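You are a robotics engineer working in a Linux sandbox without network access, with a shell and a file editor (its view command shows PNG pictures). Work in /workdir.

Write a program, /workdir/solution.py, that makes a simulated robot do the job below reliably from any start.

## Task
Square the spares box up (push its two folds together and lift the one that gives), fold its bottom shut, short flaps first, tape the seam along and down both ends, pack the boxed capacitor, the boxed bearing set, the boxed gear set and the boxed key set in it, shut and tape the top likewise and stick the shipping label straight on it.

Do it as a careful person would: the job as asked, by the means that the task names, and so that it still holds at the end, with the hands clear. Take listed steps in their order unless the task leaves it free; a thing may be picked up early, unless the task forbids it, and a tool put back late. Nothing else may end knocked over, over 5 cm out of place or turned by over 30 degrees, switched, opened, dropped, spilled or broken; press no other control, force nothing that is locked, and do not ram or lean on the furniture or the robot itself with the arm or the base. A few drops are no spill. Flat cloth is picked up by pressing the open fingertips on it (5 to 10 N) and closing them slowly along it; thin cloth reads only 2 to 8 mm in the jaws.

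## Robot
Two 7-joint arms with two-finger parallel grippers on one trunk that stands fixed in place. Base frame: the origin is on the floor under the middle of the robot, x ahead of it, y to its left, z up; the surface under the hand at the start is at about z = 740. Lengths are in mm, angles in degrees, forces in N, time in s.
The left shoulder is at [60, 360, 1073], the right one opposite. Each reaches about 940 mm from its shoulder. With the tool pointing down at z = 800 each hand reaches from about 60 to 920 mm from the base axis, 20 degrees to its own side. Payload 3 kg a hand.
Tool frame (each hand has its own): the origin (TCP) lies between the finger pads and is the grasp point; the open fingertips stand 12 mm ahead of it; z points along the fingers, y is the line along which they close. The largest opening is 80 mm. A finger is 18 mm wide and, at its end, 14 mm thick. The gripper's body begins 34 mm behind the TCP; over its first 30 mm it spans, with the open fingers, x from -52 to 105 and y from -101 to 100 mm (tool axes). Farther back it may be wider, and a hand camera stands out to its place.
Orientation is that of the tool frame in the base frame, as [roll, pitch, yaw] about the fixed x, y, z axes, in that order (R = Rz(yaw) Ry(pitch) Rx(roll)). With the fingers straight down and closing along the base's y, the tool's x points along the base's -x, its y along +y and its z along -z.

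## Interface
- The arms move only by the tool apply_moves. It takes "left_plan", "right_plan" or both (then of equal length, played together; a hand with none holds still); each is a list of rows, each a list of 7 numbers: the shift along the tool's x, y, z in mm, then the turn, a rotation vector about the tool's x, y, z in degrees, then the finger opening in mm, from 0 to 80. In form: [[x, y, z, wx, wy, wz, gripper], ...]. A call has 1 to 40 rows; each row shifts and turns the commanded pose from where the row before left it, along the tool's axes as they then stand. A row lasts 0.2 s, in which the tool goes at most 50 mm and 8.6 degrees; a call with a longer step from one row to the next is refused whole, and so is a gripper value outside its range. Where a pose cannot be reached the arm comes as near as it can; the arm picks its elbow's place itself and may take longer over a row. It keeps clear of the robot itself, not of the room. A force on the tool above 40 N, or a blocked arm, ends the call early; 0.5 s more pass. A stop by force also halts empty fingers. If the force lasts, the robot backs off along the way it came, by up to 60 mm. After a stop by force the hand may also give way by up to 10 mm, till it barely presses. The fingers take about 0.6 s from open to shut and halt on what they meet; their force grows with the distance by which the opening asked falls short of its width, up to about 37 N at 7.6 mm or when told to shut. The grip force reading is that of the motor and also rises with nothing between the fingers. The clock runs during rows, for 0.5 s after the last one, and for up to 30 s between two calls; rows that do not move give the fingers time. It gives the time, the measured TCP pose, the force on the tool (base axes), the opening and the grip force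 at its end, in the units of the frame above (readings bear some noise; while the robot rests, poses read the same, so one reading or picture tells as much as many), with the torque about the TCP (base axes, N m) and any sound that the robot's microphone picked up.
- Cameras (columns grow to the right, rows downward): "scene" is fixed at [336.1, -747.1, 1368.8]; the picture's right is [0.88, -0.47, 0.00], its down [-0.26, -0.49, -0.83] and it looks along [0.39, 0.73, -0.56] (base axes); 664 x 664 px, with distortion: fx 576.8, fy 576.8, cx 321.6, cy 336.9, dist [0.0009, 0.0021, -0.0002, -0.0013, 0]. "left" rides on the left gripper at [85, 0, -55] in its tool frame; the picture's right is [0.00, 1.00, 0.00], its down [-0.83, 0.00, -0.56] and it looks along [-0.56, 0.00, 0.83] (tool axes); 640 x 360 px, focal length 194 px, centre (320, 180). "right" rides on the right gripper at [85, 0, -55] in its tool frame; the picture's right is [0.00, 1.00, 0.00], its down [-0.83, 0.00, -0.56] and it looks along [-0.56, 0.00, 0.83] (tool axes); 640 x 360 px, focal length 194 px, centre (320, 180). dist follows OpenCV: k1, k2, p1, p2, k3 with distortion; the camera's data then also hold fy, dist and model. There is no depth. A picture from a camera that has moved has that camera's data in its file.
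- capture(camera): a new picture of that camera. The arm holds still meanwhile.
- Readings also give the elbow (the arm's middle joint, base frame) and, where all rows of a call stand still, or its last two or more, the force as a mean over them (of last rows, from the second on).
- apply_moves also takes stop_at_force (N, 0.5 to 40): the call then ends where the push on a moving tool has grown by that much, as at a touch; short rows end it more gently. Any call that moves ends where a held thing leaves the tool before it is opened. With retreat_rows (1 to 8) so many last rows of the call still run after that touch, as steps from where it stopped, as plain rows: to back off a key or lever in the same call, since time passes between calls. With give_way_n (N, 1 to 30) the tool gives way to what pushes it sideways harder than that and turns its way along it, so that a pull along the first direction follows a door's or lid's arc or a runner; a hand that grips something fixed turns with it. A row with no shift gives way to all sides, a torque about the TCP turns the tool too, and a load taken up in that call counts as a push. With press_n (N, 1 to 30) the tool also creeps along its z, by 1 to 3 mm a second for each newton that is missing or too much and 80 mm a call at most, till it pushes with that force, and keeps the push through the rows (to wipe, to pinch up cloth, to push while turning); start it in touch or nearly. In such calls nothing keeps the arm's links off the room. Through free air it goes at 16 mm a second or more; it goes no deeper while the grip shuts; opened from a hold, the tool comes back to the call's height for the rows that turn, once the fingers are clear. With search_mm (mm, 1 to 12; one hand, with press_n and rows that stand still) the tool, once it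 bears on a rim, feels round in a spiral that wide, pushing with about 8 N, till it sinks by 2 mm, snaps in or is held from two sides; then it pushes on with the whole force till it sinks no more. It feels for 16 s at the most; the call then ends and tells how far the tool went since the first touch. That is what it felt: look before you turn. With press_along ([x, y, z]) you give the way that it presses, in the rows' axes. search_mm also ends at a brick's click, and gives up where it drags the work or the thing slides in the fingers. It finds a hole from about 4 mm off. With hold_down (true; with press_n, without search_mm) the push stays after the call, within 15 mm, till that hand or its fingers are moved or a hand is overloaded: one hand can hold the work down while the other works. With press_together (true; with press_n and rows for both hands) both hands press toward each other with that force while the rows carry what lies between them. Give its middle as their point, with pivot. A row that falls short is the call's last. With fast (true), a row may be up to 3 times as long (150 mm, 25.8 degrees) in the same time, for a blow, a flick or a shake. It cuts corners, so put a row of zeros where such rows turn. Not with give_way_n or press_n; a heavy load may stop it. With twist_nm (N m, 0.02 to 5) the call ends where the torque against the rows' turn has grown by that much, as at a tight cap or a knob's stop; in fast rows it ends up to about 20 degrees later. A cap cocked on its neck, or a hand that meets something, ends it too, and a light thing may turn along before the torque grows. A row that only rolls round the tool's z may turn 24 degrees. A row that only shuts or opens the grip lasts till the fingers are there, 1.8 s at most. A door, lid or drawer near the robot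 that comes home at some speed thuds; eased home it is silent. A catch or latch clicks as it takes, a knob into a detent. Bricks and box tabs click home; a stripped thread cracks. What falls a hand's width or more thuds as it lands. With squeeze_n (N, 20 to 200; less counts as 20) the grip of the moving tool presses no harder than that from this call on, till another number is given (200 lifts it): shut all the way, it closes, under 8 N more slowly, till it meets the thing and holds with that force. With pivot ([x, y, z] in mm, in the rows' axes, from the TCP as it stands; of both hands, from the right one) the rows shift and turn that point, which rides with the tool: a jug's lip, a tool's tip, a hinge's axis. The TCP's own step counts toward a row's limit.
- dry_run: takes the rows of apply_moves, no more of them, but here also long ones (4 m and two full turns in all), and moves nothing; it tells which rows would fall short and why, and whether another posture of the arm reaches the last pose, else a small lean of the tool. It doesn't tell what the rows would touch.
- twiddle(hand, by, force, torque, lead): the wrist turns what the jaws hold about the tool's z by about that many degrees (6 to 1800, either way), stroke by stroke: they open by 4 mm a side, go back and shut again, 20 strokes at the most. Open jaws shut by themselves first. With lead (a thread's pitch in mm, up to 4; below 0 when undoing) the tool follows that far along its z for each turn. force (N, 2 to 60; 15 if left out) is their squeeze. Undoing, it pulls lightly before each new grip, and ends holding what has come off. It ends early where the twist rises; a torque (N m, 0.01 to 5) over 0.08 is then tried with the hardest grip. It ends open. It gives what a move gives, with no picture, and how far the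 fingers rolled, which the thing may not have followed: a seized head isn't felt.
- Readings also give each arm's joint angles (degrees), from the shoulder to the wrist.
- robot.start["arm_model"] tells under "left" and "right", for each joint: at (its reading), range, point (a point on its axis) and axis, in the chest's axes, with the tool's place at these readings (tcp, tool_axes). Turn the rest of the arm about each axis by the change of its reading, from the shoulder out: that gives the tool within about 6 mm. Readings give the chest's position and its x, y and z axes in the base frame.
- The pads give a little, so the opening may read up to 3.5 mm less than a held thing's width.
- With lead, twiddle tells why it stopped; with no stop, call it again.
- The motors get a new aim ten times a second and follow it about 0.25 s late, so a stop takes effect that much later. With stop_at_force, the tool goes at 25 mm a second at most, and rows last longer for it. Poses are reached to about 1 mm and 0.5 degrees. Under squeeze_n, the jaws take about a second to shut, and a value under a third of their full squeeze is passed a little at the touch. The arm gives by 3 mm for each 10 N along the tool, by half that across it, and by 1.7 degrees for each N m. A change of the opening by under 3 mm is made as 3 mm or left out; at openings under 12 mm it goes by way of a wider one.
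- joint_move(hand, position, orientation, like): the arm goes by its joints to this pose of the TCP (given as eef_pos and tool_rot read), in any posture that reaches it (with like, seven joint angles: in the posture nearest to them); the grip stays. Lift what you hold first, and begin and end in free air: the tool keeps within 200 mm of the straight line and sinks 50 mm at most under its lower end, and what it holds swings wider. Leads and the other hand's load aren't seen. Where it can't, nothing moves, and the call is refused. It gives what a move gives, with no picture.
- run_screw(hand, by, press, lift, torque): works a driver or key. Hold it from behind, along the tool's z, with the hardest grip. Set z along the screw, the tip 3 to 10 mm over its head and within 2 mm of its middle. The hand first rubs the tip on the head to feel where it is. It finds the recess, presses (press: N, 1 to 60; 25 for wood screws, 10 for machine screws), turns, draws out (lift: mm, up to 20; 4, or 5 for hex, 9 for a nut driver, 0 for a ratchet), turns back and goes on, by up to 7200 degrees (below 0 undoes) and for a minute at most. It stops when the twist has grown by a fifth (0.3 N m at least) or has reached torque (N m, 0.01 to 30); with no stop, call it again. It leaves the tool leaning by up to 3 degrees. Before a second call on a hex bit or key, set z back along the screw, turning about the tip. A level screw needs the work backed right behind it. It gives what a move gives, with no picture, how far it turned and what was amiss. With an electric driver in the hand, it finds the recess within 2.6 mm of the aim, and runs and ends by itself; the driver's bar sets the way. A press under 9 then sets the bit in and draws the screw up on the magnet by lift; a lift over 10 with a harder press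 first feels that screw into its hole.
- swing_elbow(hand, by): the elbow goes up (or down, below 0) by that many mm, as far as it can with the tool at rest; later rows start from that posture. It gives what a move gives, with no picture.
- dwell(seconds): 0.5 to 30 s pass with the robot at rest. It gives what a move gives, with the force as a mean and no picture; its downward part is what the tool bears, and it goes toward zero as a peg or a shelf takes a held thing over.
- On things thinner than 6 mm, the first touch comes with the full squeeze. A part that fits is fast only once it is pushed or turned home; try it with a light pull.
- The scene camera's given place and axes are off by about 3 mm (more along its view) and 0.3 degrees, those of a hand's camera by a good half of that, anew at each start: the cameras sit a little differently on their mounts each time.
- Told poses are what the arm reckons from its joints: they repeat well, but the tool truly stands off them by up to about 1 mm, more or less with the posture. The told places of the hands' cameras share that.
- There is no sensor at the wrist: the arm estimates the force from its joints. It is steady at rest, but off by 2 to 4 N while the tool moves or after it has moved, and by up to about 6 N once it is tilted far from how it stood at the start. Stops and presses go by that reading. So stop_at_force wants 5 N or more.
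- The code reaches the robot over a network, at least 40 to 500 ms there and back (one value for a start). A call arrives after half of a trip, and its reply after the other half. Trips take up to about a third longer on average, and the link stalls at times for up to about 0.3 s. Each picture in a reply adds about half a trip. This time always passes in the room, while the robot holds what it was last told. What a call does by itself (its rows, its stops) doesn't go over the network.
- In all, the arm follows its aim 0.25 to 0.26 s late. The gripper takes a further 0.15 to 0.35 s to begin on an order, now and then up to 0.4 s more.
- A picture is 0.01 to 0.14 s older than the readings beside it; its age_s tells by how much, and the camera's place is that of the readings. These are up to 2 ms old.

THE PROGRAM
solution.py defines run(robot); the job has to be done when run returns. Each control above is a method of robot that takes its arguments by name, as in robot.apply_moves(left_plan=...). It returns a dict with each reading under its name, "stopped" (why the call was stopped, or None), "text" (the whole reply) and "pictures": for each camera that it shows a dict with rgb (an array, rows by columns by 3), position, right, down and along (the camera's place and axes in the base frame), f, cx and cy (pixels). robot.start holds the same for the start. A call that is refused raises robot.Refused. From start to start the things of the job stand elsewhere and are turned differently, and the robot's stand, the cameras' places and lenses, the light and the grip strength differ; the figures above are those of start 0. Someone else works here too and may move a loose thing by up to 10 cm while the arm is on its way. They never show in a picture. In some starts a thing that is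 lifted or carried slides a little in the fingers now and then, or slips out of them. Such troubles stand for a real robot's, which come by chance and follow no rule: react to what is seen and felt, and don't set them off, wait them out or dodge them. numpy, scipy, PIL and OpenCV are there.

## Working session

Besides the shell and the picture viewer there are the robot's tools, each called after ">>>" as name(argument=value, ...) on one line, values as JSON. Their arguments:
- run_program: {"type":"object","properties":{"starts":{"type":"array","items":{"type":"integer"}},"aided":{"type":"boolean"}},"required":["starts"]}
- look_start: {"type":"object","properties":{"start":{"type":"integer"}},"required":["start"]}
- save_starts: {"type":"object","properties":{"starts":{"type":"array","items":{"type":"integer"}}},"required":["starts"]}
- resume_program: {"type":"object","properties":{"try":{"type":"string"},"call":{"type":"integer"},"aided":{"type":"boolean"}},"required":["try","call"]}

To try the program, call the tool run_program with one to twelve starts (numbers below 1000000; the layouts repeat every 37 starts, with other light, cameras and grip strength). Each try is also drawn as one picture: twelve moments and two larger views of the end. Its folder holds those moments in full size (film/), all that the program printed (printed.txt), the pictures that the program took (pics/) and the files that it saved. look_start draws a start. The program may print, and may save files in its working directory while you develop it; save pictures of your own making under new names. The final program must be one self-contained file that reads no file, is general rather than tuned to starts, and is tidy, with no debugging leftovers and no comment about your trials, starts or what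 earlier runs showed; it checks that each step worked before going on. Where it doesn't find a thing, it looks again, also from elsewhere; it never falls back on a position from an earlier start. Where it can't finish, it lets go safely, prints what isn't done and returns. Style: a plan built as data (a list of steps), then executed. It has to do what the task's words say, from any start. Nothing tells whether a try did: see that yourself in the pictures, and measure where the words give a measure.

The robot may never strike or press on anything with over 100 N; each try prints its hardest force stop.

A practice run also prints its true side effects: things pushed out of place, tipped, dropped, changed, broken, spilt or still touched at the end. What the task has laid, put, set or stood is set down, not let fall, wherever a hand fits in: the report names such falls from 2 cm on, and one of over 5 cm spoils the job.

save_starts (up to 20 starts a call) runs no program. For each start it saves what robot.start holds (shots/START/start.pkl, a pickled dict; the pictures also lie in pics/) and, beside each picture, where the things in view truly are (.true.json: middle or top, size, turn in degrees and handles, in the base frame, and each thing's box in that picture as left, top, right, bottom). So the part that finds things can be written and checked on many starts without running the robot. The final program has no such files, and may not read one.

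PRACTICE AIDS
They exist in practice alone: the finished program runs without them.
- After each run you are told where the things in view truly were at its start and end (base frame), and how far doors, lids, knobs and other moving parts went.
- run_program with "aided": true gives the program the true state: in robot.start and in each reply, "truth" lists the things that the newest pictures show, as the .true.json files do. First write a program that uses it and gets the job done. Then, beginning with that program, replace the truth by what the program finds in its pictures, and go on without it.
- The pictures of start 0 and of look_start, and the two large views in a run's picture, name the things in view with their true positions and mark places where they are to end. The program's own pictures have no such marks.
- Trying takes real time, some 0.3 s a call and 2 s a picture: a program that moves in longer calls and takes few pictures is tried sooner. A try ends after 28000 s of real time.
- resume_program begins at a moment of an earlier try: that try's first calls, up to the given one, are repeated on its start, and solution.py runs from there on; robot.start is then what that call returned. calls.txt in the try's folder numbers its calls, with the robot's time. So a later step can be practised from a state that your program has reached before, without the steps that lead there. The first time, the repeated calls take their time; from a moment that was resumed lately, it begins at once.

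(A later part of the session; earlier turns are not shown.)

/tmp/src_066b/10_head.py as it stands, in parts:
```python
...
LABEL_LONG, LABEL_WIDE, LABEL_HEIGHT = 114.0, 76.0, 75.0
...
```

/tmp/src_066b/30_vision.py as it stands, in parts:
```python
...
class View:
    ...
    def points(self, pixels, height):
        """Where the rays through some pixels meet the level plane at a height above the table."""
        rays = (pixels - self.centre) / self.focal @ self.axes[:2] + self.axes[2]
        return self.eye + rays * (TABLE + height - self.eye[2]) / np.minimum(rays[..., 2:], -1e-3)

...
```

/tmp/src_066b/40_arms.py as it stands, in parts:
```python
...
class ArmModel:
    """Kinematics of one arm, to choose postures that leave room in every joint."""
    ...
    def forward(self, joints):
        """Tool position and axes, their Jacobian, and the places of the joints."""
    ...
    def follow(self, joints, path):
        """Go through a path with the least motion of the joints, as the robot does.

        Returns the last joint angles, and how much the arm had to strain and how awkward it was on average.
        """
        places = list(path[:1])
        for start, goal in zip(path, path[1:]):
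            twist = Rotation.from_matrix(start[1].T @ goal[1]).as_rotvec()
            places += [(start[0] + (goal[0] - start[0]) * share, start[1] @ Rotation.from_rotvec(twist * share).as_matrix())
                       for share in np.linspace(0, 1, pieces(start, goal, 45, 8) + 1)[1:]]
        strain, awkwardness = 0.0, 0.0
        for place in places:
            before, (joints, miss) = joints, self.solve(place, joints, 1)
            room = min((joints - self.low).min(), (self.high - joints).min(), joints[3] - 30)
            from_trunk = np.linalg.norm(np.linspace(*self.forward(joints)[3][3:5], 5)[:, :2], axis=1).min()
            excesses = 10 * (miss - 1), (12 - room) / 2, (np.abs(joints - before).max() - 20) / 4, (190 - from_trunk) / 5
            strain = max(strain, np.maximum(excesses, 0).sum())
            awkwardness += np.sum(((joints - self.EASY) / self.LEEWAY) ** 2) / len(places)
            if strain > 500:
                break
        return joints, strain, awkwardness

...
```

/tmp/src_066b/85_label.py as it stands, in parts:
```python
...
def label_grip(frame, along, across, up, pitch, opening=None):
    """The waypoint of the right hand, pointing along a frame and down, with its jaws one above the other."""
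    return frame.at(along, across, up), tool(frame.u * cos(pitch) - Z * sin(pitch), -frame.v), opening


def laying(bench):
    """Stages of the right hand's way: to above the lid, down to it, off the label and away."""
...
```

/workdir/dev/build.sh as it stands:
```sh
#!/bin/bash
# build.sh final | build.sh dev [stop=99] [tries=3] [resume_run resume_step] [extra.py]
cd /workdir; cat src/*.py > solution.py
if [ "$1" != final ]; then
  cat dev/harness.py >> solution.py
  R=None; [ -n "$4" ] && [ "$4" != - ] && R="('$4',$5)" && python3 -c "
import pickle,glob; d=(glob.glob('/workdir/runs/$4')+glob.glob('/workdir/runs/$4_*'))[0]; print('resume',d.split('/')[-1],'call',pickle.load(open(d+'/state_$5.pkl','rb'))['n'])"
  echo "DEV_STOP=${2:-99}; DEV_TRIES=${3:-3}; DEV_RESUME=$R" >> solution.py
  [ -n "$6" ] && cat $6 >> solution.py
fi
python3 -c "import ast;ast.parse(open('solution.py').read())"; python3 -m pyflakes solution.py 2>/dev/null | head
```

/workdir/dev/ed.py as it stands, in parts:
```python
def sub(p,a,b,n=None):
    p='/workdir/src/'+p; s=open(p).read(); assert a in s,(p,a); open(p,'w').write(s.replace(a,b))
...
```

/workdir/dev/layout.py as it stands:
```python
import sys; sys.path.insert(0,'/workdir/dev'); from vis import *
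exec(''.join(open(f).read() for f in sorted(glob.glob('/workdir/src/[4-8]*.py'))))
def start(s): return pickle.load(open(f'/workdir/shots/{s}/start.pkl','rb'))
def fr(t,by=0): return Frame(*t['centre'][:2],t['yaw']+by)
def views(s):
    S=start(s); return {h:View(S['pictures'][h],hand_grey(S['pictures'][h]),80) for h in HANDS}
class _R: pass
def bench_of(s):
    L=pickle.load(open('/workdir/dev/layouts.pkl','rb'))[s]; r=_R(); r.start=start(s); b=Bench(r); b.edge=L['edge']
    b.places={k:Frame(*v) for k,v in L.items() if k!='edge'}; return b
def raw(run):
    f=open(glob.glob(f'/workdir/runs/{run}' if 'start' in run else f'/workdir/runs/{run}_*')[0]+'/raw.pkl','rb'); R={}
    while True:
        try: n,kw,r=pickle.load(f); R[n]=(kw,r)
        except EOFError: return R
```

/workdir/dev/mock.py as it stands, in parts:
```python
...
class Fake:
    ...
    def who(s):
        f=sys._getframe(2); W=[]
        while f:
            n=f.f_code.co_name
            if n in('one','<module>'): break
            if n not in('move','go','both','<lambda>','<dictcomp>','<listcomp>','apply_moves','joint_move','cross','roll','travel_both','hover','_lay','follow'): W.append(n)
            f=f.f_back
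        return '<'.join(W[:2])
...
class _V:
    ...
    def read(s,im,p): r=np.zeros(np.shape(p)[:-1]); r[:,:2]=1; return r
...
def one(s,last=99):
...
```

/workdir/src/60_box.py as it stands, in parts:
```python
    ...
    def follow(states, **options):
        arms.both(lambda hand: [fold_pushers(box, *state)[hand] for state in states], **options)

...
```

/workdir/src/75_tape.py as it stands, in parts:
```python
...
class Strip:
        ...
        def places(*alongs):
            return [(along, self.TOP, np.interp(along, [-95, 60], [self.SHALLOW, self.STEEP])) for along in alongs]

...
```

```bash
cd /workdir && cat src/20_shapes.py src/30_vision.py; nproc; cat dev/ev.sh
```

```text
# ---------------------------------------------------------------------------- shapes
# A shape is a list of convex polygons in a Frame's axes, with heights above the table.

def rectangle(length, width, height, along=0.0, across=0.0):
    corners = np.array([(-1, -1), (1, -1), (1, 1), (-1, 1)]) * (length / 2, width / 2)
    return np.column_stack([corners + (along, across), np.full(4, height)])


def border(length, width, along=0.0, across=0.0):
    """Points all round an oblong on the table."""
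    corners = rectangle(length, width, 0, along, across)
    return np.linspace(corners, np.roll(corners, 1, axis=0), 12).reshape(-1, 3)


def disc(centre, radius, height):
    angles = np.arange(0, 360, 20)
    return np.column_stack([centre[0] + radius * cos(angles), centre[1] + radius * sin(angles),
                            np.full(len(angles), height)])


def prism(foot, height):
    top = foot + Z * height
    return [foot, top] + [np.array([foot[i - 1], foot[i], top[i], top[i - 1]]) for i in range(len(foot))]


def cuboid(length, width, low, high, along=0.0, across=0.0):
    return prism(rectangle(length, width, low, along, across), high - low)


@dataclass(frozen=True)
class Form:
    """The angle between the box's walls, and how far its upper flaps are folded in.

    right is the long flap at -v, and left that at +v.
    """
    corner: float = 90.0
    short: float = 0.0
    right: float = 0.0
    left: float = 0.0


def tube(form, lower):
    """The box about its own middle, with z along its folds and its lower flaps at an angle."""
    long = X * (2 * HALF_LONG + CARD)
    short = (X * cos(form.corner) + Y * sin(form.corner)) * (2 * HALF_WIDE + CARD)
    folds = [(a * long + b * short) / 2 for a, b in ((-1, -1), (1, -1), (1, 1), (-1, 1))]
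    shape = []
    for i, upper in enumerate((form.short, form.right, form.short, form.left)):
        along = unit(folds[i] - folds[i - 1])
        inward, hinge = np.cross(Z, along), LONG_HINGE if i % 2 else SHORT_HINGE
        a, b = (fold - inward * CARD / 2 for fold in (folds[i - 1] - along, folds[i] + along))
        shape.append(np.array([a - Z * hinge, b - Z * hinge, b + Z * hinge, a + Z * hinge]))
        a, b = a + along * CARD, b - along * CARD
        for end, angle in ((Z, upper), (-Z, lower)):
            flap = (end * cos(angle) + inward * sin(angle)) * (FLAP - 1)
            shape.append(np.array([a, b, b + flap, a + flap]) + end * hinge)
    return shape


@dataclass(frozen=True)
class Stance:
    """How the opened box rests: its roll about u, and the angle of the flaps that are not watched."""
    roll: float
    lower: float

    def mid(self, form):
        """Height of the middle of its walls."""
        if self.roll:
            return (HALF_WIDE + CARD / 2) * sin(form.corner) + CARD / 2
        return LID if self.lower else REACH_OF_FLAPS - 1.5

    def shape(self, form):
        return [polygon @ turn(X, self.roll).T + Z * self.mid(form) for polygon in tube(form, self.lower)]


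@dataclass(frozen=True)
class Tumble:
    """How the tape gun lies after a fall: rolled about its handle, pitched, and lifted by what it lies on."""
    roll: float
    pitch: float
    lift: float

    @property
    def axes(self):
        return turn(Y, self.pitch) @ turn(X, self.roll)

    def place(self, points):
        """Where points of the gun come to lie, about the place under the middle of its roll."""
        turned, body = (np.subtract(some, (*GUN_HUB, GUN_MID)) @ self.axes.T for some in (points, GUN_CORNERS))
        return turned + Z * (abs(self.lift) - body[:, 2].min())

    @property
    def shape(self):
        return np.split(self.place(GUN_CORNERS), np.cumsum([len(polygon) for polygon in GUN_BODY[:-1]]))


LYING, BOTTOM_UP, UPRIGHT = Stance(90, 0), Stance(0, 0), Stance(0, 90)
FLAT_BOX = cuboid(370, 2 * REACH_OF_FLAPS, 1, 9)
BOARD = cuboid(*BOARD_SIZE[:2], 0, BOARD_SIZE[2])
LABEL = [rectangle(LABEL_LONG, LABEL_WIDE, LABEL_HEIGHT)]
GUN_HANDLE = cuboid(129, 20, 16, 44, -88, -17.5)
GUN_RED = GUN_HANDLE + [disc(GUN_HUB, 36.3, 54.5)]
GUN_ROLL = prism(disc(GUN_HUB, 54, 6), 48)
GUN_BODY = GUN_HANDLE + GUN_ROLL
GUN_CORNERS = np.vstack(GUN_BODY)
ON_ITS_SIDE = Tumble(0, 0, 6)


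# ---------------------------------------------------------------------------- seeing

def chroma(rgb):
    rgb = rgb + 4.0
    return np.log(rgb[..., [0, 2]] / rgb[..., 1:2])


def hand_grey(picture):
    """Colour cast of a hand camera, read off the hand's body at the picture's lower edge."""
    return chroma(np.median(picture["rgb"][350:358, 200:440].reshape(-1, 3), axis=0))


class View:
    """A hand camera's picture, as maps that tell how much each pixel looks like something."""

    def __init__(self, picture, grey, opening):
        self.eye = np.array(picture["position"], float)
        self.axes = np.array([picture[key] for key in ("right", "down", "along")], float)
        self.focal, self.centre = picture["f"], np.array([picture["cx"], picture["cy"]], float)
        rgb = cv2.GaussianBlur(picture["rgb"].astype(np.float32), (0, 0), 0.6)
        self.chroma = (chroma(rgb) - grey).astype(np.float32)
        self.warmth = self.chroma[..., 0] - self.chroma[..., 1]
        self.light = np.log(rgb.mean(axis=2) + 4.0)
        rows, columns = np.indices(self.light.shape)
        off = np.abs(columns - self.centre[0]) - 0.95 * opening
        self.hidden = (rows > 340) | ((rows > 228) & (off > -10) & (off < 45 + (rows - 228)))
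        self.hidden[[0, -1]] = self.hidden[:, [0, -1]] = True

    def pixels(self, points):
        local = (points - self.eye) @ self.axes.T
        return self.centre + self.focal * local[..., :2] / np.maximum(local[..., 2:], 1.0)

    def points(self, pixels, height):
        """Where the rays through some pixels meet the level plane at a height above the table."""
        rays = (pixels - self.centre) / self.focal @ self.axes[:2] + self.axes[2]
        return self.eye + rays * (TABLE + height - self.eye[2]) / np.minimum(rays[..., 2:], -1e-3)

    def read(self, image, points):
        """Values of a map at a table of points; NaN where they are out of sight."""
        where = self.pixels(points).astype(np.float32)
        image = np.where(self.hidden, np.nan, image).astype(np.float32)
        return cv2.remap(image, where, None, cv2.INTER_LINEAR, borderValue=np.nan)

    def like(self, colours, others):
        near, far = (np.min([np.linalg.norm(self.chroma - COLOUR[name], axis=2) for name in names], axis=0)
                     for names in (colours, others))
        return ramp(far / (near + far + 1e-6), 0.25, 0.75)

    def only(self, colour):
        return self.like([colour], [name for name in COLOUR if name != colour])

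    def card(self):
        return ramp(self.warmth, 0.06, 0.36) - ramp(self.warmth, 0.75, 1.0)

    def red(self):
        return self.like(["red"], ["table", "card", "tape", "orange"])

    def gun(self):
        return self.like(["red", "tape", "orange"], ["table", "card", "grey", "slate"])

    def tinted(self, colour):
        """The hue of a boxed part, even where it is pale, with the white print on it filled in."""
        hue = unit(np.array(COLOUR[colour]))

        def strength(chroma):
            return chroma @ hue - 1.5 * np.abs(chroma @ (hue[1], -hue[0]))

        plain = max(strength(np.array(COLOUR[name])) for name in ("grey", "table", "card", "slate"))
        coloured = ramp(strength(self.chroma) - plain, 0.1, 0.3)
        return cv2.morphologyEx(coloured.astype(np.float32), cv2.MORPH_CLOSE, np.ones((7, 7)))

    def label(self):
        bright = ramp(self.light - cv2.dilate(self.light, np.ones((25, 25))), -0.9, -0.4)
        return smoothed(self.like(["grey"], ["table", "card", "slate"]) * bright)

    def carton(self, colour):
        """A boxed part of a colour, with the white labels that it bears."""
        others = [name for name in COLOUR if name not in ("grey", "slate", "tape", colour)]
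        return smoothed(np.maximum(self.like(["grey", colour], others), self.tinted(colour)))


def smoothed(image):
    """A map without its narrow gaps and its thin lines."""
    image = cv2.morphologyEx(image.astype(np.float32), cv2.MORPH_CLOSE, np.ones((3, 3)))
    return cv2.morphologyEx(image, cv2.MORPH_OPEN, np.ones((3, 3)))


def edge_points(shape, spacing):
    """Points along all edges of a shape, and the directions of these edges."""
    starts = np.vstack(shape)
    edges = np.vstack([np.roll(polygon, 1, axis=0) for polygon in shape]) - starts
    counts = np.ceil(np.linalg.norm(edges, axis=1) / spacing - 1e-6).astype(int)
    shares = np.concatenate([(np.arange(count) + 0.5) / count for count in counts])
    starts, edges = np.repeat(starts, counts, axis=0), np.repeat(edges, counts, axis=0)
    return starts + edges * shares[:, None], edges


def outline(view, shape, frame, spacing):
    """Which edge points of a shape a view sees on its outline, and the way inward from them."""
    cover = np.zeros(view.light.shape, np.uint8)
    for polygon in shape:
        corners = view.pixels(frame.place(polygon)).clip(-2e3, 2e3)
        cv2.fillConvexPoly(cover, np.round(corners * 16).astype(np.int32), 1, shift=4)
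    points, edges = edge_points(shape, spacing)
    rays = points - frame.local(view.eye)
    normals = unit(np.cross(edges, rays) + 1e-9)
    probe = normals * 2.0 * np.linalg.norm(rays, axis=1, keepdims=True) / view.focal
    ahead, behind = view.read(cover, frame.place([points + probe, points - probe]))
    keep = np.abs(ahead - behind) > 0.6
    return keep, normals[keep] * np.sign(ahead - behind)[keep, None]


def contrast(view, image, pairs, poses):
    """For each pose (x, y, yaw), the summed fall of a map from inner to outer points."""
    sums = []
    for chunk in np.array_split(poses, len(poses) // 4000 + 1):
        x, y, c, s = chunk[:, :1], chunk[:, 1:2], cos(chunk[:, 2:]), sin(chunk[:, 2:])
        inner, outer = (view.read(image, np.stack(np.broadcast_arrays(
            x + c * a - s * b, y + s * a + c * b, TABLE + z), axis=-1)) for a, b, z in pairs.transpose(0, 2, 1))
        sums.append(np.nansum(np.clip(inner - outer, -1, 1), axis=1))
    return np.concatenate(sums)


def fit(evidence, shape, guess, reach=(20, 20), swing=10, coarse=6.0):
    """Find a shape by its outline, within reach of a guess and turned by swing at most.

    evidence is a list of (view, map). Returns the frame and the share of the outline that fits.
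    """
    radius = max(np.hypot(*polygon[:, :2].T).max() for polygon in shape)
    pitch = coarse
    while True:
        angle = np.degrees(pitch / radius)
        ranges = [np.arange(-(span // size), span // size + 1) * size
                  for span, size in zip((*reach, swing), (pitch, pitch, angle))]
        poses = np.stack(np.meshgrid(*ranges), axis=-1).reshape(-1, 3) + (guess.x, guess.y, guess.yaw)
        total, count = np.zeros(len(poses)), 0
        for view, image in evidence:
            pixel = np.linalg.norm(guess.at() - view.eye) / view.focal
            spacing = radius / (6 if pitch == coarse else 16)
            keep, inward = outline(view, shape, guess, spacing)
            if keep.any():
                points, gap = edge_points(shape, spacing)[0][keep], inward * max(pitch, 2 * pixel)
                total += contrast(view, image, np.stack([points + gap, points - gap]), poses)
                count += keep.sum()
        if count < 8:
            return guess, 0.0
        guess, quality = Frame(*poses[total.argmax()]), total.max() / count
        if pitch < 2.5:
            return guess, quality
        reach, swing, pitch = (1.6 * pitch, 1.6 * pitch), 1.6 * angle, pitch / 2


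def edge_distance(image):
    """For each pixel of a map, how many pixels it lies inside (or, below zero, outside) its patches."""
    mask = (cv2.resize(image, None, fx=2, fy=2) > 0.5).astype(np.uint8)
    inside, outside = (cv2.distanceTransform(part, cv2.DIST_L2, 5) for part in (mask, 1 - mask))
    return cv2.resize(inside - outside - (mask - 0.5), None, fx=0.5, fy=0.5, interpolation=cv2.INTER_AREA) / 2


def refine(evidence, shape_of, frame, angles=(), spacing=9.0):
    """Settle a frame, and the angles that its shape depends on, on the edges in some maps.

    Returns both, and the share of the outline that then lies on an edge.
    """
    fields = [(view, edge_distance(image)) for view, image in evidence]
    first = values = np.array([*astuple(frame), *angles])

    def misses(values):
        points = Frame(*values[:3]).place(edge_points(shape_of(*values[3:]), spacing)[0])
        return np.concatenate([map_coordinates(field, view.pixels(points[keep]).T[::-1], order=1, mode="nearest")
                               for (view, field), keep in zip(fields, keeps)] + [(values - first) / 25])

    for _ in range(2):
        keeps = [outline(view, shape_of(*values[3:]), Frame(*values[:3]), spacing)[0] for view, _ in fields]
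        values = least_squares(misses, values, loss="cauchy", f_scale=1.5, max_nfev=15, bounds=(first - 45, first + 45),
                               diff_step=0.1 / np.maximum(np.abs(values), 1e-3)).x
    return Frame(*values[:3]), values[3:], np.mean(np.exp(-(misses(values) / 2.5) ** 2))


def match(evidence, stance, form, guess, reach, swing, coarse):
    """Place, stance, form and quality of the opened box, starting from a guess of its form and place."""
    frame, _ = fit(evidence, stance.shape(form), guess, (reach, reach), swing, coarse)
    frame, angles, quality = refine(evidence, lambda *angles: stance.shape(Form(*angles)), frame, astuple(form))
    return frame, stance, Form(*angles), quality


def table_edge(view):
    """x of the table's front edge."""
    xs, ys = np.arange(250.0, 650.0, 2.0), view.eye[1] + np.arange(-300.0, 300.0, 10.0)
    grid = np.stack(np.broadcast_arrays(xs[:, None], ys, TABLE), axis=-1)
    seen = np.nan_to_num(view.read(view.only("table"), grid)).mean(axis=1)
    return xs[np.argmax(seen > 0.5 * seen.max())]


def slot_side(views, frame):
    """Above zero if the slots between the upper flaps of the flat box lie toward -u."""
    across = np.r_[-118:-60:4, 62:120:4]
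    depth = np.zeros(2)
    for view in views:
        for i, side in enumerate((-1, 1)):
            grid = np.array([[frame.at(side * along, b, 9) for b in across] for along in range(23, 48)])
            light = view.read(view.light, grid)
            dips = np.median(light, axis=0) - light.min(axis=0)
            depth[i] += np.nansum(dips)
    return depth[0] - depth[1]


def blobs(view, image, height, least):
    """Places and areas (mm²) of the patches of a map, largest first, at a height above the table."""
    mask = ((image > 0.6) & ~view.hidden).astype(np.uint8)
    _, _, stats, centres = cv2.connectedComponentsWithStats(mask)
    found = []
    for pixels, point in zip(stats[1:, cv2.CC_STAT_AREA], view.points(centres[1:], height)):
        area = pixels * ((point - view.eye) @ view.axes[2] / view.focal) ** 2
        if area > least and pixels > 8:
            found.append((area, point))
    return [point for _, point in sorted(found, key=lambda blob: -blob[0])]


2
#!/bin/bash
# ev.sh run: notable events
for d in /workdir/runs/$1*; do echo "--- $(basename $d)"; grep -v "heard: rip$" $d/log.txt | grep "STOP\|REFUSED\|heard\|^==" | grep -v "put_back.*as much as\|lower_part.*as much as" | sed -E 's/apply_moves //; s/ +/ /g; s/\[ /[/g; s/; the commanded pose.*//; s/\| l .* STOP stopped/STOP/' | awk '/^==/{h=$0; next}{if(h){print h; h=""}; print}' | cut -c1-170; done
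```

```bash
cd /workdir && cat dev/mlabel.py; cat > /tmp/m25.py <<'E'
import sys; sys.argv=sys.argv[:1]
src=open('/workdir/dev/mock.py').read().split("if __name__")[0]
exec(src)
np.set_printoptions(precision=0,suppress=True,linewidth=200)
_ap=Fake.apply_moves
def ap(s,**k):
    r=_ap(s,**k)
    if s.i>=23 and k.get('right_plan'): print(s.i,s.who(),s.p['right'][0],s.q['right'])
    return r
Fake.apply_moves=ap
_jm=Fake.joint_move
def jm(s,**k):
    r=_jm(s,**k)
    if s.i>=23: print('swing',k['hand'],s.q[k['hand']])
    return r
Fake.joint_move=jm
_po=ArmModel.posture
def po(s,way,work,enough=3.0):
    r=_po(s,way,work,enough)
    if B.arms.robot.i>=23: print('posture',r[0],round(r[1],1))
    return r
ArmModel.posture=po
R,spots=one(25)
print(spots[22],B.places)
E
OMP_NUM_THREADS=1 python3 /tmp/m25.py
```

```text
"""label steps only: mlabel.py [t] [starts]"""
import sys; sys.path.insert(0,'/workdir/dev'); import mock; from mock import *
TR='t' in sys.argv
def lab(s):
    R=Fake(start(s)); b=mock.B=R.b=bench_of(s); b.arms=Arms(R); R.step=R.i=22
    b.stance,b.form=UPRIGHT,Form(90,90,90,90); b.box=b.spot(True); b.places['tape gun']=resting_place(b,b.places['tape gun']); b.arms.park('left','right')
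    if TR:
        print('start',s,'feeder',np.round(astuple(b.places['label'])),'box',astuple(b.box))
        for name in('apply_moves','joint_move','swing_elbow'):
            def mk(f,name):
                def apply_moves(*a,**k):
                    q=R.q['right'].copy(); r=f(*a,**k)
                    if np.abs(q-R.q['right']).max()>.1: print(' ',name[0],np.round(R.p['right'][0]).astype(int),np.round(R.q['right']).astype(int),round(np.linalg.norm(R.m['right'].forward(R.q['right'])[0]-R.p['right'][0])))
                    return r
                return apply_moves
            setattr(R,name,mk(getattr(R,name),name))
    R.rec={}
    for i in(23,24): R.step=R.i=i; PLAN[i].action(b)
    return s,[(i,k,round(v),w[:14]+w[-3:]) for (i,k),(v,w) in R.rec.items() if v<{**LIM,'body':100,'joint':10}[k]]
if __name__=='__main__':
    from multiprocessing import Pool
    ss=[int(a) for a in sys.argv[1:] if a!='t'] or range(37)
    for s,r in (map(lab,ss) if TR else Pool(2).map(lab,ss,1)):
        if r: print(s,r)
posture [ -3.  22.  -0. 114. -46.   7. -39.] 0.9
swing right [ -3.  22.  -0. 114. -46.   7. -39.]
23 travel<peer [ 766. -288.  945.] [ 10.  28.  -9. 110. -58.   6. -19.]
23 take_label [ 779. -290.  870.] [ 29.  45. -35.  99. -82.  -8.  18.]
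23 take_label [ 807. -296.  817.] [  33.   64.  -48.   78. -101.  -19.   54.]
23 take_label [ 807. -296.  819.] [  33.   64.  -48.   78. -102.  -19.   54.]
23 take_label [ 809. -296.  825.] [  34.   65.  -51.   76. -102.  -21.   57.]
23 take_label [ 812. -297.  832.] [  35.   67.  -53.   75. -103.  -23.   60.]
23 take_label [ 813. -297.  836.] [  35.   67.  -54.   74. -104.  -24.   61.]
23 take_label [ 813. -297.  838.] [  35.   67.  -54.   74. -104.  -24.   62.]
23 take_label [ 813. -297.  890.] [  37.   66.  -60.   72. -108.  -30.   68.]
23 take_label [ 777. -290.  995.] [  44.   53.  -64.   79. -121.  -33.   74.]
24 lay_label<stick_label [ 570.  -17. 1017.] [  62.   39.  -39.   72. -164.  -33.  118.]
24 lay_label<stick_label [583. -17. 952.] [  93.   49.  -68.  101. -151.  -19.  115.]
24 lay_label<stick_label [552. -17. 882.] [  91.   50.  -64.  106. -137.  -18.  103.]
24 grip<release [552. -17. 882.] [  91.   50.  -64.  106. -137.  -18.  103.]
24 lay_label<stick_label [526. -17. 903.] [  99.   49.  -70.  111. -135.  -19.  102.]
24 lay_label<stick_label [460. -17. 997.] [ 119.   50.  -90.  118. -135.  -31.  102.]
posture [   1.  -22.  -19.  136.   -8.   65. -104.] 0.6
swing right [   1.  -22.  -19.  136.   -8.   65. -104.]
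24 travel<park [ 470. -440. 1100.] [  3. -25. -13. 139.  -6.  65. -96.]
24 travel<peer [ 565. -110. 1110.] [ 18.   1.   8. 111.  -0.  68. -64.]
Frame(x=np.float64(590.0), y=15, yaw=0) {'picking board': Frame(x=607.0, y=308.0, yaw=-29.484103748285253), 'tape gun': Frame(x=np.float64(688.5), y=np.float64(-529.5), yaw=-11.647011311728857), 'label': Frame(x=854.0, y=-305.0, yaw=-11.0), 'flat box': Frame(x=np.float64(590.0), y=np.float64(-105.0), yaw=np.float64(-90.0))}
```

```bash
cd /workdir && OMP_NUM_THREADS=1 python3 dev/mlabel.py t 25; cat >> /tmp/m25.py <<'E'
b=B; label=b.places['label']; m=b.arms.models['right']
def pinch_at(label, back, up, opening=None): return label_grip(label, 9 - LABEL_LONG / 2 - back, 0, LABEL_HEIGHT + up, 46, opening)
path=[label_grip(label, -90, 0, LABEL_HEIGHT + 130, 50, 80), pinch_at(label, 40, 130), pinch_at(label, 0, 0), pinch_at(label, 30, 180), *sum(laying(b), [])]
q=np.array([ 10.,  28.,  -9., 110., -58.,   6., -19.])
for a,c in zip(path,path[1:]):
    q,st,aw=m.follow(q,[a,c]); print(c[0],q,round(st,1))
E
OMP_NUM_THREADS=1 python3 /tmp/m25.py | tail -16
```

```text
start 25 feeder [ 854. -305.  -11.] box (np.float64(590.0), 15, 0)
  a [ 766 -288  945] [ 23  29 -22 113 -41   2 -32] 0
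  a [ 779 -290  870] [ 35  46 -38 108 -43 -12 -18] 0
  a [ 807 -296  817] [ 30  56 -35  98 -41 -13 -17] 0
  a [ 807 -296  819] [ 30  55 -35  98 -41 -13 -17] 0
  a [ 809 -296  825] [ 29  54 -34  98 -42 -12 -17] 0
  a [ 812 -297  832] [ 28  53 -33  98 -42 -11 -18] 0
  a [ 813 -297  836] [ 27  52 -32  98 -43 -10 -18] 0
  a [ 813 -297  838] [ 27  52 -32  98 -43 -10 -18] 0
  a [ 813 -297  890] [ 24  44 -27 101 -46  -5 -22] 0
  a [ 777 -290  995] [ 21  25 -21 111 -47   4 -28] 0
  a [ 570  -17 1017] [ 32   8   3 122 -21  36 -39] 0
  a [583 -17 952] [ 42  15  -8 124 -92  23  28] 0
  a [552 -17 882] [ 42  21  -8 125 -94  20  34] 0
  a [526 -17 903] [ 43  15  -7 130 -92  22  32] 0
  a [460 -17 997] [ 46  -4  -4 142 -73  29  15] 0
  a [ 470 -440 1100] [ 42 -36 -46 138 -27  71 -79] 0
Frame(x=np.float64(590.0), y=15, yaw=0) {'picking board': Frame(x=607.0, y=308.0, yaw=-29.484103748285253), 'tape gun': Frame(x=np.float64(688.5), y=np.float64(-529.5), yaw=-11.647011311728857), 'label': Frame(x=854.0, y=-305.0, yaw=-11.0), 'flat box': Frame(x=np.float64(590.0), y=np.float64(-105.0), yaw=np.float64(-90.0))}
[ 768. -288.  945.] [ 19.  30. -20. 109. -70.   1.  -4.] 0.0
[ 807. -296.  815.] [ 26.  56. -35.  88. -80. -10.  21.] 0.0
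[ 777. -290.  995.] [  8.  24.  -7. 109. -61.   8. -18.] 0.0
[ 570.  -17. 1017.] [ 16.   9.  20. 121. -25.  36. -37.] 0.0
[583. -17. 997.] [ 25.  10.   9. 125. -86.  26.  19.] 0.0
[583. -17. 952.] [ 26.  15.   8. 124. -95.  26.  28.] 0.0
[583. -17. 935.] [ 26.  17.   8. 123. -98.  27.  31.] 0.0
[581. -17. 925.] [ 26.  18.   8. 123. -99.  27.  33.] 0.0
[568. -17. 912.] [  27.   19.    8.  125. -102.   28.   36.] 0.0
[558. -17. 897.] [ 27.  20.   9. 125. -99.  27.  35.] 0.0
[552. -17. 882.] [ 26.  21.   9. 125. -97.  25.  33.] 0.0
[543. -17. 889.] [ 27.  19.   9. 127. -96.  25.  32.] 0.0
[526. -17. 903.] [ 27.  16.  10. 130. -94.  26.  31.] 0.0
[480. -17. 957.] [ 28.   3.  12. 138. -82.  27.  23.] 0.0
[460. -17. 997.] [ 29.  -4.  14. 142. -72.  28.  15.] 0.0
```

```bash
cd /workdir && cat > /tmp/sv.py <<'E'
import sys; sys.argv=sys.argv[:1]
exec(open('/workdir/dev/mock.py').read().split("if __name__")[0])
np.set_printoptions(precision=3,suppress=True,linewidth=200)
m=ArmModel(start(25),'right')
for q in [(10,28,-9,110,-58,6,-19),(19,30,-20,109,-70,1,-4),(26,56,-35,88,-80,-10,21),(29,45,-35,99,-82,-8,18),(33,64,-48,78,-101,-19,54),(23,29,-22,113,-41,2,-32),(35,46,-38,108,-43,-12,-18),(30,56,-35,98,-41,-13,-17),(42,15,-8,124,-92,23,28),(10,10,5,120,0,65,20)]:
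    print(q,np.linalg.svd(m.forward(np.array(q,float))[2])[1])
import glob
# real runs: right joints in take_label
for d in sorted(glob.glob('/workdir/runs/06[0-6]_*')+glob.glob('/workdir/runs/05[7-9]_*')):
    try: R=raw(d.split('/')[-1])
    except Exception as e: continue
    L=[l.split() for l in open(d+'/log.txt') if 'take_label' in l and l[0].isdigit()]
    qs=[np.array(R[int(l[0])][1]['right_joint angles']) for l in L if int(l[0]) in R]
    if qs: print(d[-12:],[tuple(np.round(qs[i][4:6]).astype(int).tolist()) for i in (0,1,2,-2,-1)],min(np.linalg.svd(m.forward(q)[2])[1][-1] for q in qs).round(3))
E
OMP_NUM_THREADS=1 python3 /tmp/sv.py
```

```text
(10, 28, -9, 110, -58, 6, -19) [3.713 3.421 1.39  0.736 0.64  0.166]
(19, 30, -20, 109, -70, 1, -4) [3.709 3.348 1.412 0.754 0.632 0.122]
(26, 56, -35, 88, -80, -10, 21) [3.745 3.391 1.538 0.805 0.558 0.055]
(29, 45, -35, 99, -82, -8, 18) [3.701 3.288 1.493 0.819 0.572 0.056]
(33, 64, -48, 78, -101, -19, 54) [3.622 3.269 1.605 0.908 0.481 0.058]
(23, 29, -22, 113, -41, 2, -32) [3.694 3.384 1.369 0.735 0.6   0.18 ]
(35, 46, -38, 108, -43, -12, -18) [3.716 3.282 1.429 0.696 0.626 0.192]
(30, 56, -35, 98, -41, -13, -17) [3.782 3.389 1.477 0.664 0.637 0.202]
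(42, 15, -8, 124, -92, 23, 28) [3.454 3.169 1.377 0.769 0.639 0.253]
(10, 10, 5, 120, 0, 65, 20) [2.966 2.877 1.244 1.013 0.665 0.471]
/057_start14 [(141, 26), (144, 24), (142, 24), (134, 23), (120, 22)] 0.246
/057_start15 [(-100, 17), (-102, 15), (-100, 16), (-95, 16), (-84, 21)] 0.201
/057_start18 [(-150, 30), (-154, 32), (-152, 30), (-146, 26), (-134, 16)] 0.216
/057_start31 [(1, -20), (0, -18), (0, -18), (0, -15), (-2, -11)] 0.232
/060_start31 [(3, -4), (2, -2), (7, -2), (5, -2), (5, -2)] 0.282
/061_start31 [(3, -4), (2, -2), (7, -2), (6, 3), (5, 6)] 0.279
s/066_start1 [(-32, -5), (-31, -4), (-31, -4), (-32, 2), (-32, 7)] 0.222
s/066_start2 [(-28, -9), (-26, -9), (-26, -9), (-29, -3), (-31, 3)] 0.2
s/066_start6 [(-25, -10), (-24, -9), (-24, -9), (-26, -3), (-26, 2)] 0.219
s/066_start7 [(-50, 30), (-49, 29), (-49, 29), (-47, 32), (-46, 37)] 0.268
s/066_start8 [(-95, 14), (-99, 12), (-99, 12), (-87, 13), (-72, 18)] 0.18
```

```bash
cd /workdir && PYTHONPATH=dev python3 - <<'E'
from ed import *
sub('40_arms.py','''            from_trunk = np.linalg.norm(np.linspace(*self.forward(joints)[3][3:5], 5)[:, :2], axis=1).min()
            excesses = 10 * (miss - 1), (12 - room) / 2, (np.abs(joints - before).max() - 20) / 4, (190 - from_trunk) / 5
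''','''            _, _, jacobian, points = self.forward(joints)
            from_trunk = np.linalg.norm(np.linspace(*points[3:5], 5)[:, :2], axis=1).min()
            excesses = (10 * (miss - 1), (12 - room) / 2, (np.abs(joints - before).max() - 20) / 4, (190 - from_trunk) / 5,
                        50 * (0.15 - np.linalg.svd(jacobian, compute_uv=False)[-1]))
''')
E
(time OMP_NUM_THREADS=1 python3 dev/mock.py) 2>&1 | tail -70
```

```text
board 1 l:open_box n1 0@21
body 2 l:swing<travel n1 60@23
body 2 l:travel<stand_box n1 83@3
clear 12 grip n3 -8@14 1@14 12@33
feeder 10 r:turn_over n1 3@13
gun 1 r:open_box hand n3 0@13 3@18 5@34
gun 10 r:turn_over hand n1 8@18
joint 8 r:near_end<tape_seam q4 n1 4@18
shelf 8 r:bring_gun<tape_seam n4 -4@13 11@9 11@21 17@34
shelf 21 r:bring_gun<tape_seam n1 -2@13
stretch 12 l:take<take_part n1 5@14
stretch 24 l:lay_label<stick_label n1 5@31

real	3m58.295s
user	7m36.628s
sys	0m0.224s
```

```bash
cd /workdir && cp -r src /tmp/src_067 && dev/build.sh dev 99 5 && tail -2 solution.py
```

```text
    save(len(PLAN)); print('end',L)
DEV_STOP=99; DEV_TRIES=5; DEV_RESUME=None
```

>>> run_program(starts=[13,3,0,9,11,12,19,20,22,23,24,25], aided=true)

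```text
start 13: the program ran to its end; ended at 1068 s after 456 calls; force stops 1, the hardest at 42 N; side effects: none; picture: runs/067_start13/film.png
truly, at the start (base frame, mm): spares box middle [525.0, -120.0, 742.0], turned -90.0 degrees; boxed capacitor middle [696.0, 230.0, 767.0], turned 147.0 degrees; spares box inside top [480.0, -120.0, 818.0], turned -90.0 degrees; boxed bearing set middle [610.0, 286.0, 766.0], turned 152.0 degrees; boxed gear set middle [641.0, 141.0, 769.0], turned 142.0 degrees; boxed key set middle [551.0, 188.0, 765.0], turned 159.0 degrees; shipping label middle [749.0, -345.0, 815.0], turned -90.0 degrees; spares box back wall middle [525.0, -270.0, 751.0], turned to 178.0 degrees (shut 90.0, open 0.0); spares box right wall middle [525.0, -305.0, 744.0], turned to 2.0 degrees (shut 90.0, open 0.0); spares box back top flap middle [614.0, -270.0, 751.0], turned to 0.0 degrees (shut 90.0, open 0.0); spares box right top flap middle [610.0, -305.0, 744.0], turned to -0.0 degrees (shut 90.0, open 0.0); spares box back bottom flap middle [436.0, -270.0, 751.0], turned to 0.0 degrees (shut 90.0, open 0.0); spares box right bottom flap middle [440.0, -305.0, 744.0], turned to -0.0 degrees (shut 90.0, open 0.0); red tape gun middle [536.0, -489.0, 769.0], turned 0.0 degrees; label feeder middle [775.0, -345.0, 777.0], turned -90.0 degrees; spares box front top flap middle [614.0, -120.0, 742.0], turned to 0.0 degrees (shut 90.0, open 0.0)
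truly, at the end (base frame, mm): spares box middle [599.0, -162.0, 792.0], turned 175.0 degrees; shipping label middle [601.0, -116.0, 845.0], turned -96.0 degrees; spares box front top flap middle [603.0, -124.0, 843.0], turned to 90.2 degrees (shut 90.0, open 0.0); spares box back top flap middle [610.0, -47.0, 843.0], turned to 90.2 degrees (shut 90.0, open 0.0); spares box right top flap middle [533.0, -78.0, 839.0], turned to 89.9 degrees (shut 90.0, open 0.0); spares box left top flap middle [680.0, -92.0, 839.0], turned to 89.9 degrees (shut 90.0, open 0.0); spares box back wall middle [614.0, -9.0, 792.0], turned to 90.1 degrees (shut 90.0, open 0.0); spares box right wall middle [495.0, -75.0, 792.0], turned to 89.9 degrees (shut 90.0, open 0.0); spares box left wall middle [718.0, -96.0, 792.0], turned to 89.9 degrees (shut 90.0, open 0.0); picking board middle [625.0, 208.0, 746.0], turned 150.0 degrees; label feeder middle [775.0, -345.0, 777.0], turned -90.0 degrees; red tape gun middle [539.0, -492.0, 769.0], turned 0.0 degrees
truly, parts that move: spares box back wall turns from 90 (shut) to 0 (open) degrees: 178 at the start, 46.2 to 178 on the way, 90.1 at the end; spares box right wall turns from 90 (shut) to 0 (open) degrees: 2 at the start, 2 to 133.8 on the way, 89.9 at the end; spares box back top flap turns from 90 (shut) to 0 (open) degrees: 0 at the start, -60.2 to 90.3 on the way, 90.2 at the end; spares box right top flap turns from 90 (shut) to 0 (open) degrees: -0 at the start, -1.5 to 114.9 on the way, 89.9 at the end; spares box back bottom flap turns from 90 (shut) to 0 (open) degrees: 0 at the start, -6.6 to 90.3 on the way, 90 at the end; spares box right bottom flap turns from 90 (shut) to 0 (open) degrees: -0 at the start, -0.6 to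 114.9 on the way, 89.7 at the end; spares box front top flap turns from 90 (shut) to 0 (open) degrees: 0 at the start, -60.3 to 90.3 on the way, 90.2 at the end; spares box front bottom flap turns from 90 (shut) to 0 (open) degrees: 0 at the start, -0.6 to 90.3 on the way, 90 at the end
fold the second long bottom flap: the left hand stopped (stopped in row 31 (left hand): the force on the tool passed its limit at 42 N (the readings are from after the stop); the commanded pose is now the measured one)
end 24@435 stick the labe t1067 e[ 2.1 2.1 -0.8] [91 90 86 79]/89.9 [90 90 90 90]

start 3: the program ran to its end; ended at 957 s after 436 calls; force stops 0; side effects: none; picture: runs/067_start3/film.png
truly, at the start (base frame, mm): spares box middle [630.0, -22.0, 742.0], turned -76.0 degrees; boxed capacitor middle [620.0, 260.0, 767.0], turned -27.0 degrees; spares box inside top [586.0, -33.0, 818.0], turned -76.0 degrees; boxed bearing set middle [711.0, 214.0, 766.0], turned -21.0 degrees; boxed gear set middle [664.0, 356.0, 769.0], turned -32.0 degrees; boxed key set middle [760.0, 318.0, 765.0], turned -15.0 degrees; shipping label middle [812.0, -330.0, 815.0], turned -53.0 degrees; spares box back bottom flap middle [580.0, -189.0, 751.0], turned to 0.0 degrees (shut 90.0, open 0.0); spares box back wall middle [666.0, -167.0, 751.0], turned to 178.0 degrees (shut 90.0, open 0.0); spares box front bottom flap middle [544.0, -44.0, 742.0], turned to 0.0 degrees (shut 90.0, open 0.0); spares box right bottom flap middle [593.0, -222.0, 744.0], turned to -0.0 degrees (shut 90.0, open 0.0); spares box left bottom flap middle [539.0, -9.0, 748.0], turned to 0.0 degrees (shut 90.0, open 0.0); spares box right wall middle [675.0, -202.0, 744.0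], turned to 2.0 degrees (shut 90.0, open 0.0); spares box left wall middle [621.0, 12.0, 748.0], turned to 2.0 degrees (shut 90.0, open 0.0); spares box back top flap middle [753.0, -146.0, 751.0], turned to 0.0 degrees (shut 90.0, open 0.0); spares box right top flap middle [757.0, -181.0, 744.0], turned to -0.0 degrees (shut 90.0, open 0.0)
truly, at the end (base frame, mm): spares box middle [595.0, -88.0, 792.0], turned -176.0 degrees; shipping label middle [594.0, -42.0, 845.0], turned -86.0 degrees; spares box front top flap middle [592.0, -50.0, 843.0], turned to 90.1 degrees (shut 90.0, open 0.0); spares box back top flap middle [587.0, 27.0, 843.0], turned to 90.1 degrees (shut 90.0, open 0.0); spares box right top flap middle [516.0, -17.0, 839.0], turned to 89.8 degrees (shut 90.0, open 0.0); spares box left top flap middle [663.0, -6.0, 839.0], turned to 89.8 degrees (shut 90.0, open 0.0); spares box back wall middle [584.0, 65.0, 792.0], turned to 90.1 degrees (shut 90.0, open 0.0); spares box right wall middle [478.0, -19.0, 792.0], turned to 89.9 degrees (shut 90.0, open 0.0); spares box left wall middle [701.0, -3.0, 792.0], turned to 89.9 degrees (shut 90.0, open 0.0); picking board middle [688.0, 290.0, 746.0], turned -24.0 degrees
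truly, parts that move: spares box back bottom flap turns from 90 (shut) to 0 (open) degrees: 0 at the start, -9.3 to 90.3 on the way, 90 at the end; spares box back wall turns from 90 (shut) to 0 (open) degrees: 178 at the start, 45.4 to 178 on the way, 90.1 at the end; spares box front bottom flap turns from 90 (shut) to 0 (open) degrees: 0 at the start, -0.5 to 90.3 on the way, 90 at the end; spares box right bottom flap turns from 90 (shut) to 0 (open) degrees: -0 at the start, -2 to 114.8 on the way, 89.7 at the end; spares box left bottom flap turns from 90 (shut) to 0 (open) degrees: 0 at the start, -1.2 to 114.8 on the way, 89.7 at the end; spares box right wall turns from 90 (shut) to 0 (open) degrees: 2 at the start, 2 to 134.6 on the way, 89.9 at the end; spares box left wall turns from 90 (shut) to 0 (open) degrees: 2 at the start, 2 to 134.6 on the way, 89.9 at the end; spares box back top flap turns from 90 (shut) to 0 (open) degrees: 0 at the start, -60.4 to 90.1 on the way, 90.1 at the end
end 24@415 stick the labe t956 e[-0.5 0.2 0. ] [91 90 84 80]/89.9 [90 90 90 90]

start 0: the program ran to its end; ended at 1007 s after 443 calls; force stops 0; side effects: none; picture: runs/067_start0/film.png
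truly, at the start (base frame, mm): spares box middle [595.0, -113.0, 742.0], turned 119.0 degrees; boxed capacitor middle [606.0, 237.0, 767.0], turned -20.0 degrees; spares box inside top [634.0, -92.0, 818.0], turned 119.0 degrees; boxed bearing set middle [702.0, 201.0, 766.0], turned -15.0 degrees; boxed gear set middle [640.0, 336.0, 769.0], turned -25.0 degrees; boxed key set middle [739.0, 310.0, 765.0], turned -9.0 degrees; shipping label middle [811.0, -333.0, 815.0], turned -80.0 degrees; picking board middle [671.0, 274.0, 746.0], turned -18.0 degrees; spares box left top flap middle [537.0, -185.0, 748.0], turned to 0.0 degrees (shut 90.0, open 0.0); spares box left wall middle [612.0, -144.0, 748.0], turned to 2.0 degrees (shut 90.0, open 0.0); spares box back bottom flap middle [601.0, 61.0, 751.0], turned to 0.0 degrees (shut 90.0, open 0.0); spares box front top flap middle [517.0, -156.0, 742.0], turned to 0.0 degrees (shut 90.0, open 0.0); spares box right wall middle [506.0, 49.0, 744.0], turned to 2.0 degrees (shut 90.0, open 0.0); spares box back wall middle [523.0, 18.0, 751.0], turned to 178.0 degrees (shut 90.0, open 0.0); spares box left bottom flap middle [686.0, -103.0, 748.0], turned to 0.0 degrees (shut 90.0, open 0.0); spares box front bottom flap middle [673.0, -71.0, 742.0], turned to 0.0 degrees (shut 90.0, open 0.0)
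truly, at the end (base frame, mm): spares box middle [598.0, -101.0, 792.0], turned -175.0 degrees; boxed gear set middle [632.0, 340.0, 769.0], turned -26.0 degrees; shipping label middle [591.0, -57.0, 845.0], turned -85.0 degrees; spares box front top flap middle [594.0, -63.0, 843.0], turned to 90.2 degrees (shut 90.0, open 0.0); spares box back top flap middle [587.0, 14.0, 843.0], turned to 90.2 degrees (shut 90.0, open 0.0); spares box right top flap middle [518.0, -31.0, 839.0], turned to 89.9 degrees (shut 90.0, open 0.0); spares box left top flap middle [664.0, -18.0, 839.0], turned to 89.9 degrees (shut 90.0, open 0.0); spares box back wall middle [584.0, 52.0, 792.0], turned to 90.1 degrees (shut 90.0, open 0.0); spares box right wall middle [479.0, -35.0, 792.0], turned to 89.9 degrees (shut 90.0, open 0.0); spares box left wall middle [702.0, -15.0, 792.0], turned to 89.9 degrees (shut 90.0, open 0.0); spares box front bottom flap middle [594.0, -63.0, 742.0], turned to 90.0 degrees (shut 90.0, open 0.0); picking board middle [671.0, 274.0, 746.0], turned -18.0 degrees
truly, parts that move: spares box left top flap turns from 90 (shut) to 0 (open) degrees: 0 at the start, 0 to 114.2 on the way, 89.9 at the end; spares box left wall turns from 90 (shut) to 0 (open) degrees: 2 at the start, 2 to 134.3 on the way, 89.9 at the end; spares box back bottom flap turns from 90 (shut) to 0 (open) degrees: 0 at the start, -9.1 to 90.3 on the way, 90 at the end; spares box front top flap turns from 90 (shut) to 0 (open) degrees: 0 at the start, -60.6 to 90.2 on the way, 90.2 at the end; spares box right wall turns from 90 (shut) to 0 (open) degrees: 2 at the start, 2 to 134.3 on the way, 89.9 at the end; spares box back wall turns from 90 (shut) to 0 (open) degrees: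 178 at the start, 45.7 to 178 on the way, 90.1 at the end; spares box left bottom flap turns from 90 (shut) to 0 (open) degrees: 0 at the start, -2.3 to 114.5 on the way, 89.7 at the end; spares box front bottom flap turns from 90 (shut) to 0 (open) degrees: 0 at the start, -0.4 to 90.3 on the way, 90 at the end
pack the gear set: the left hand stopped (stopped in row 4 (left hand): the held thing left the tool; the commanded pose is now the measured one)
end 24@422 stick the labe t1006 e[-0.8 0.4 0.3] [90 90 81 80]/89.9 [90 90 90 90]

start 9: the program ran to its end; ended at 1035 s after 463 calls; force stops 0; side effects: none; picture: runs/067_start9/film.png
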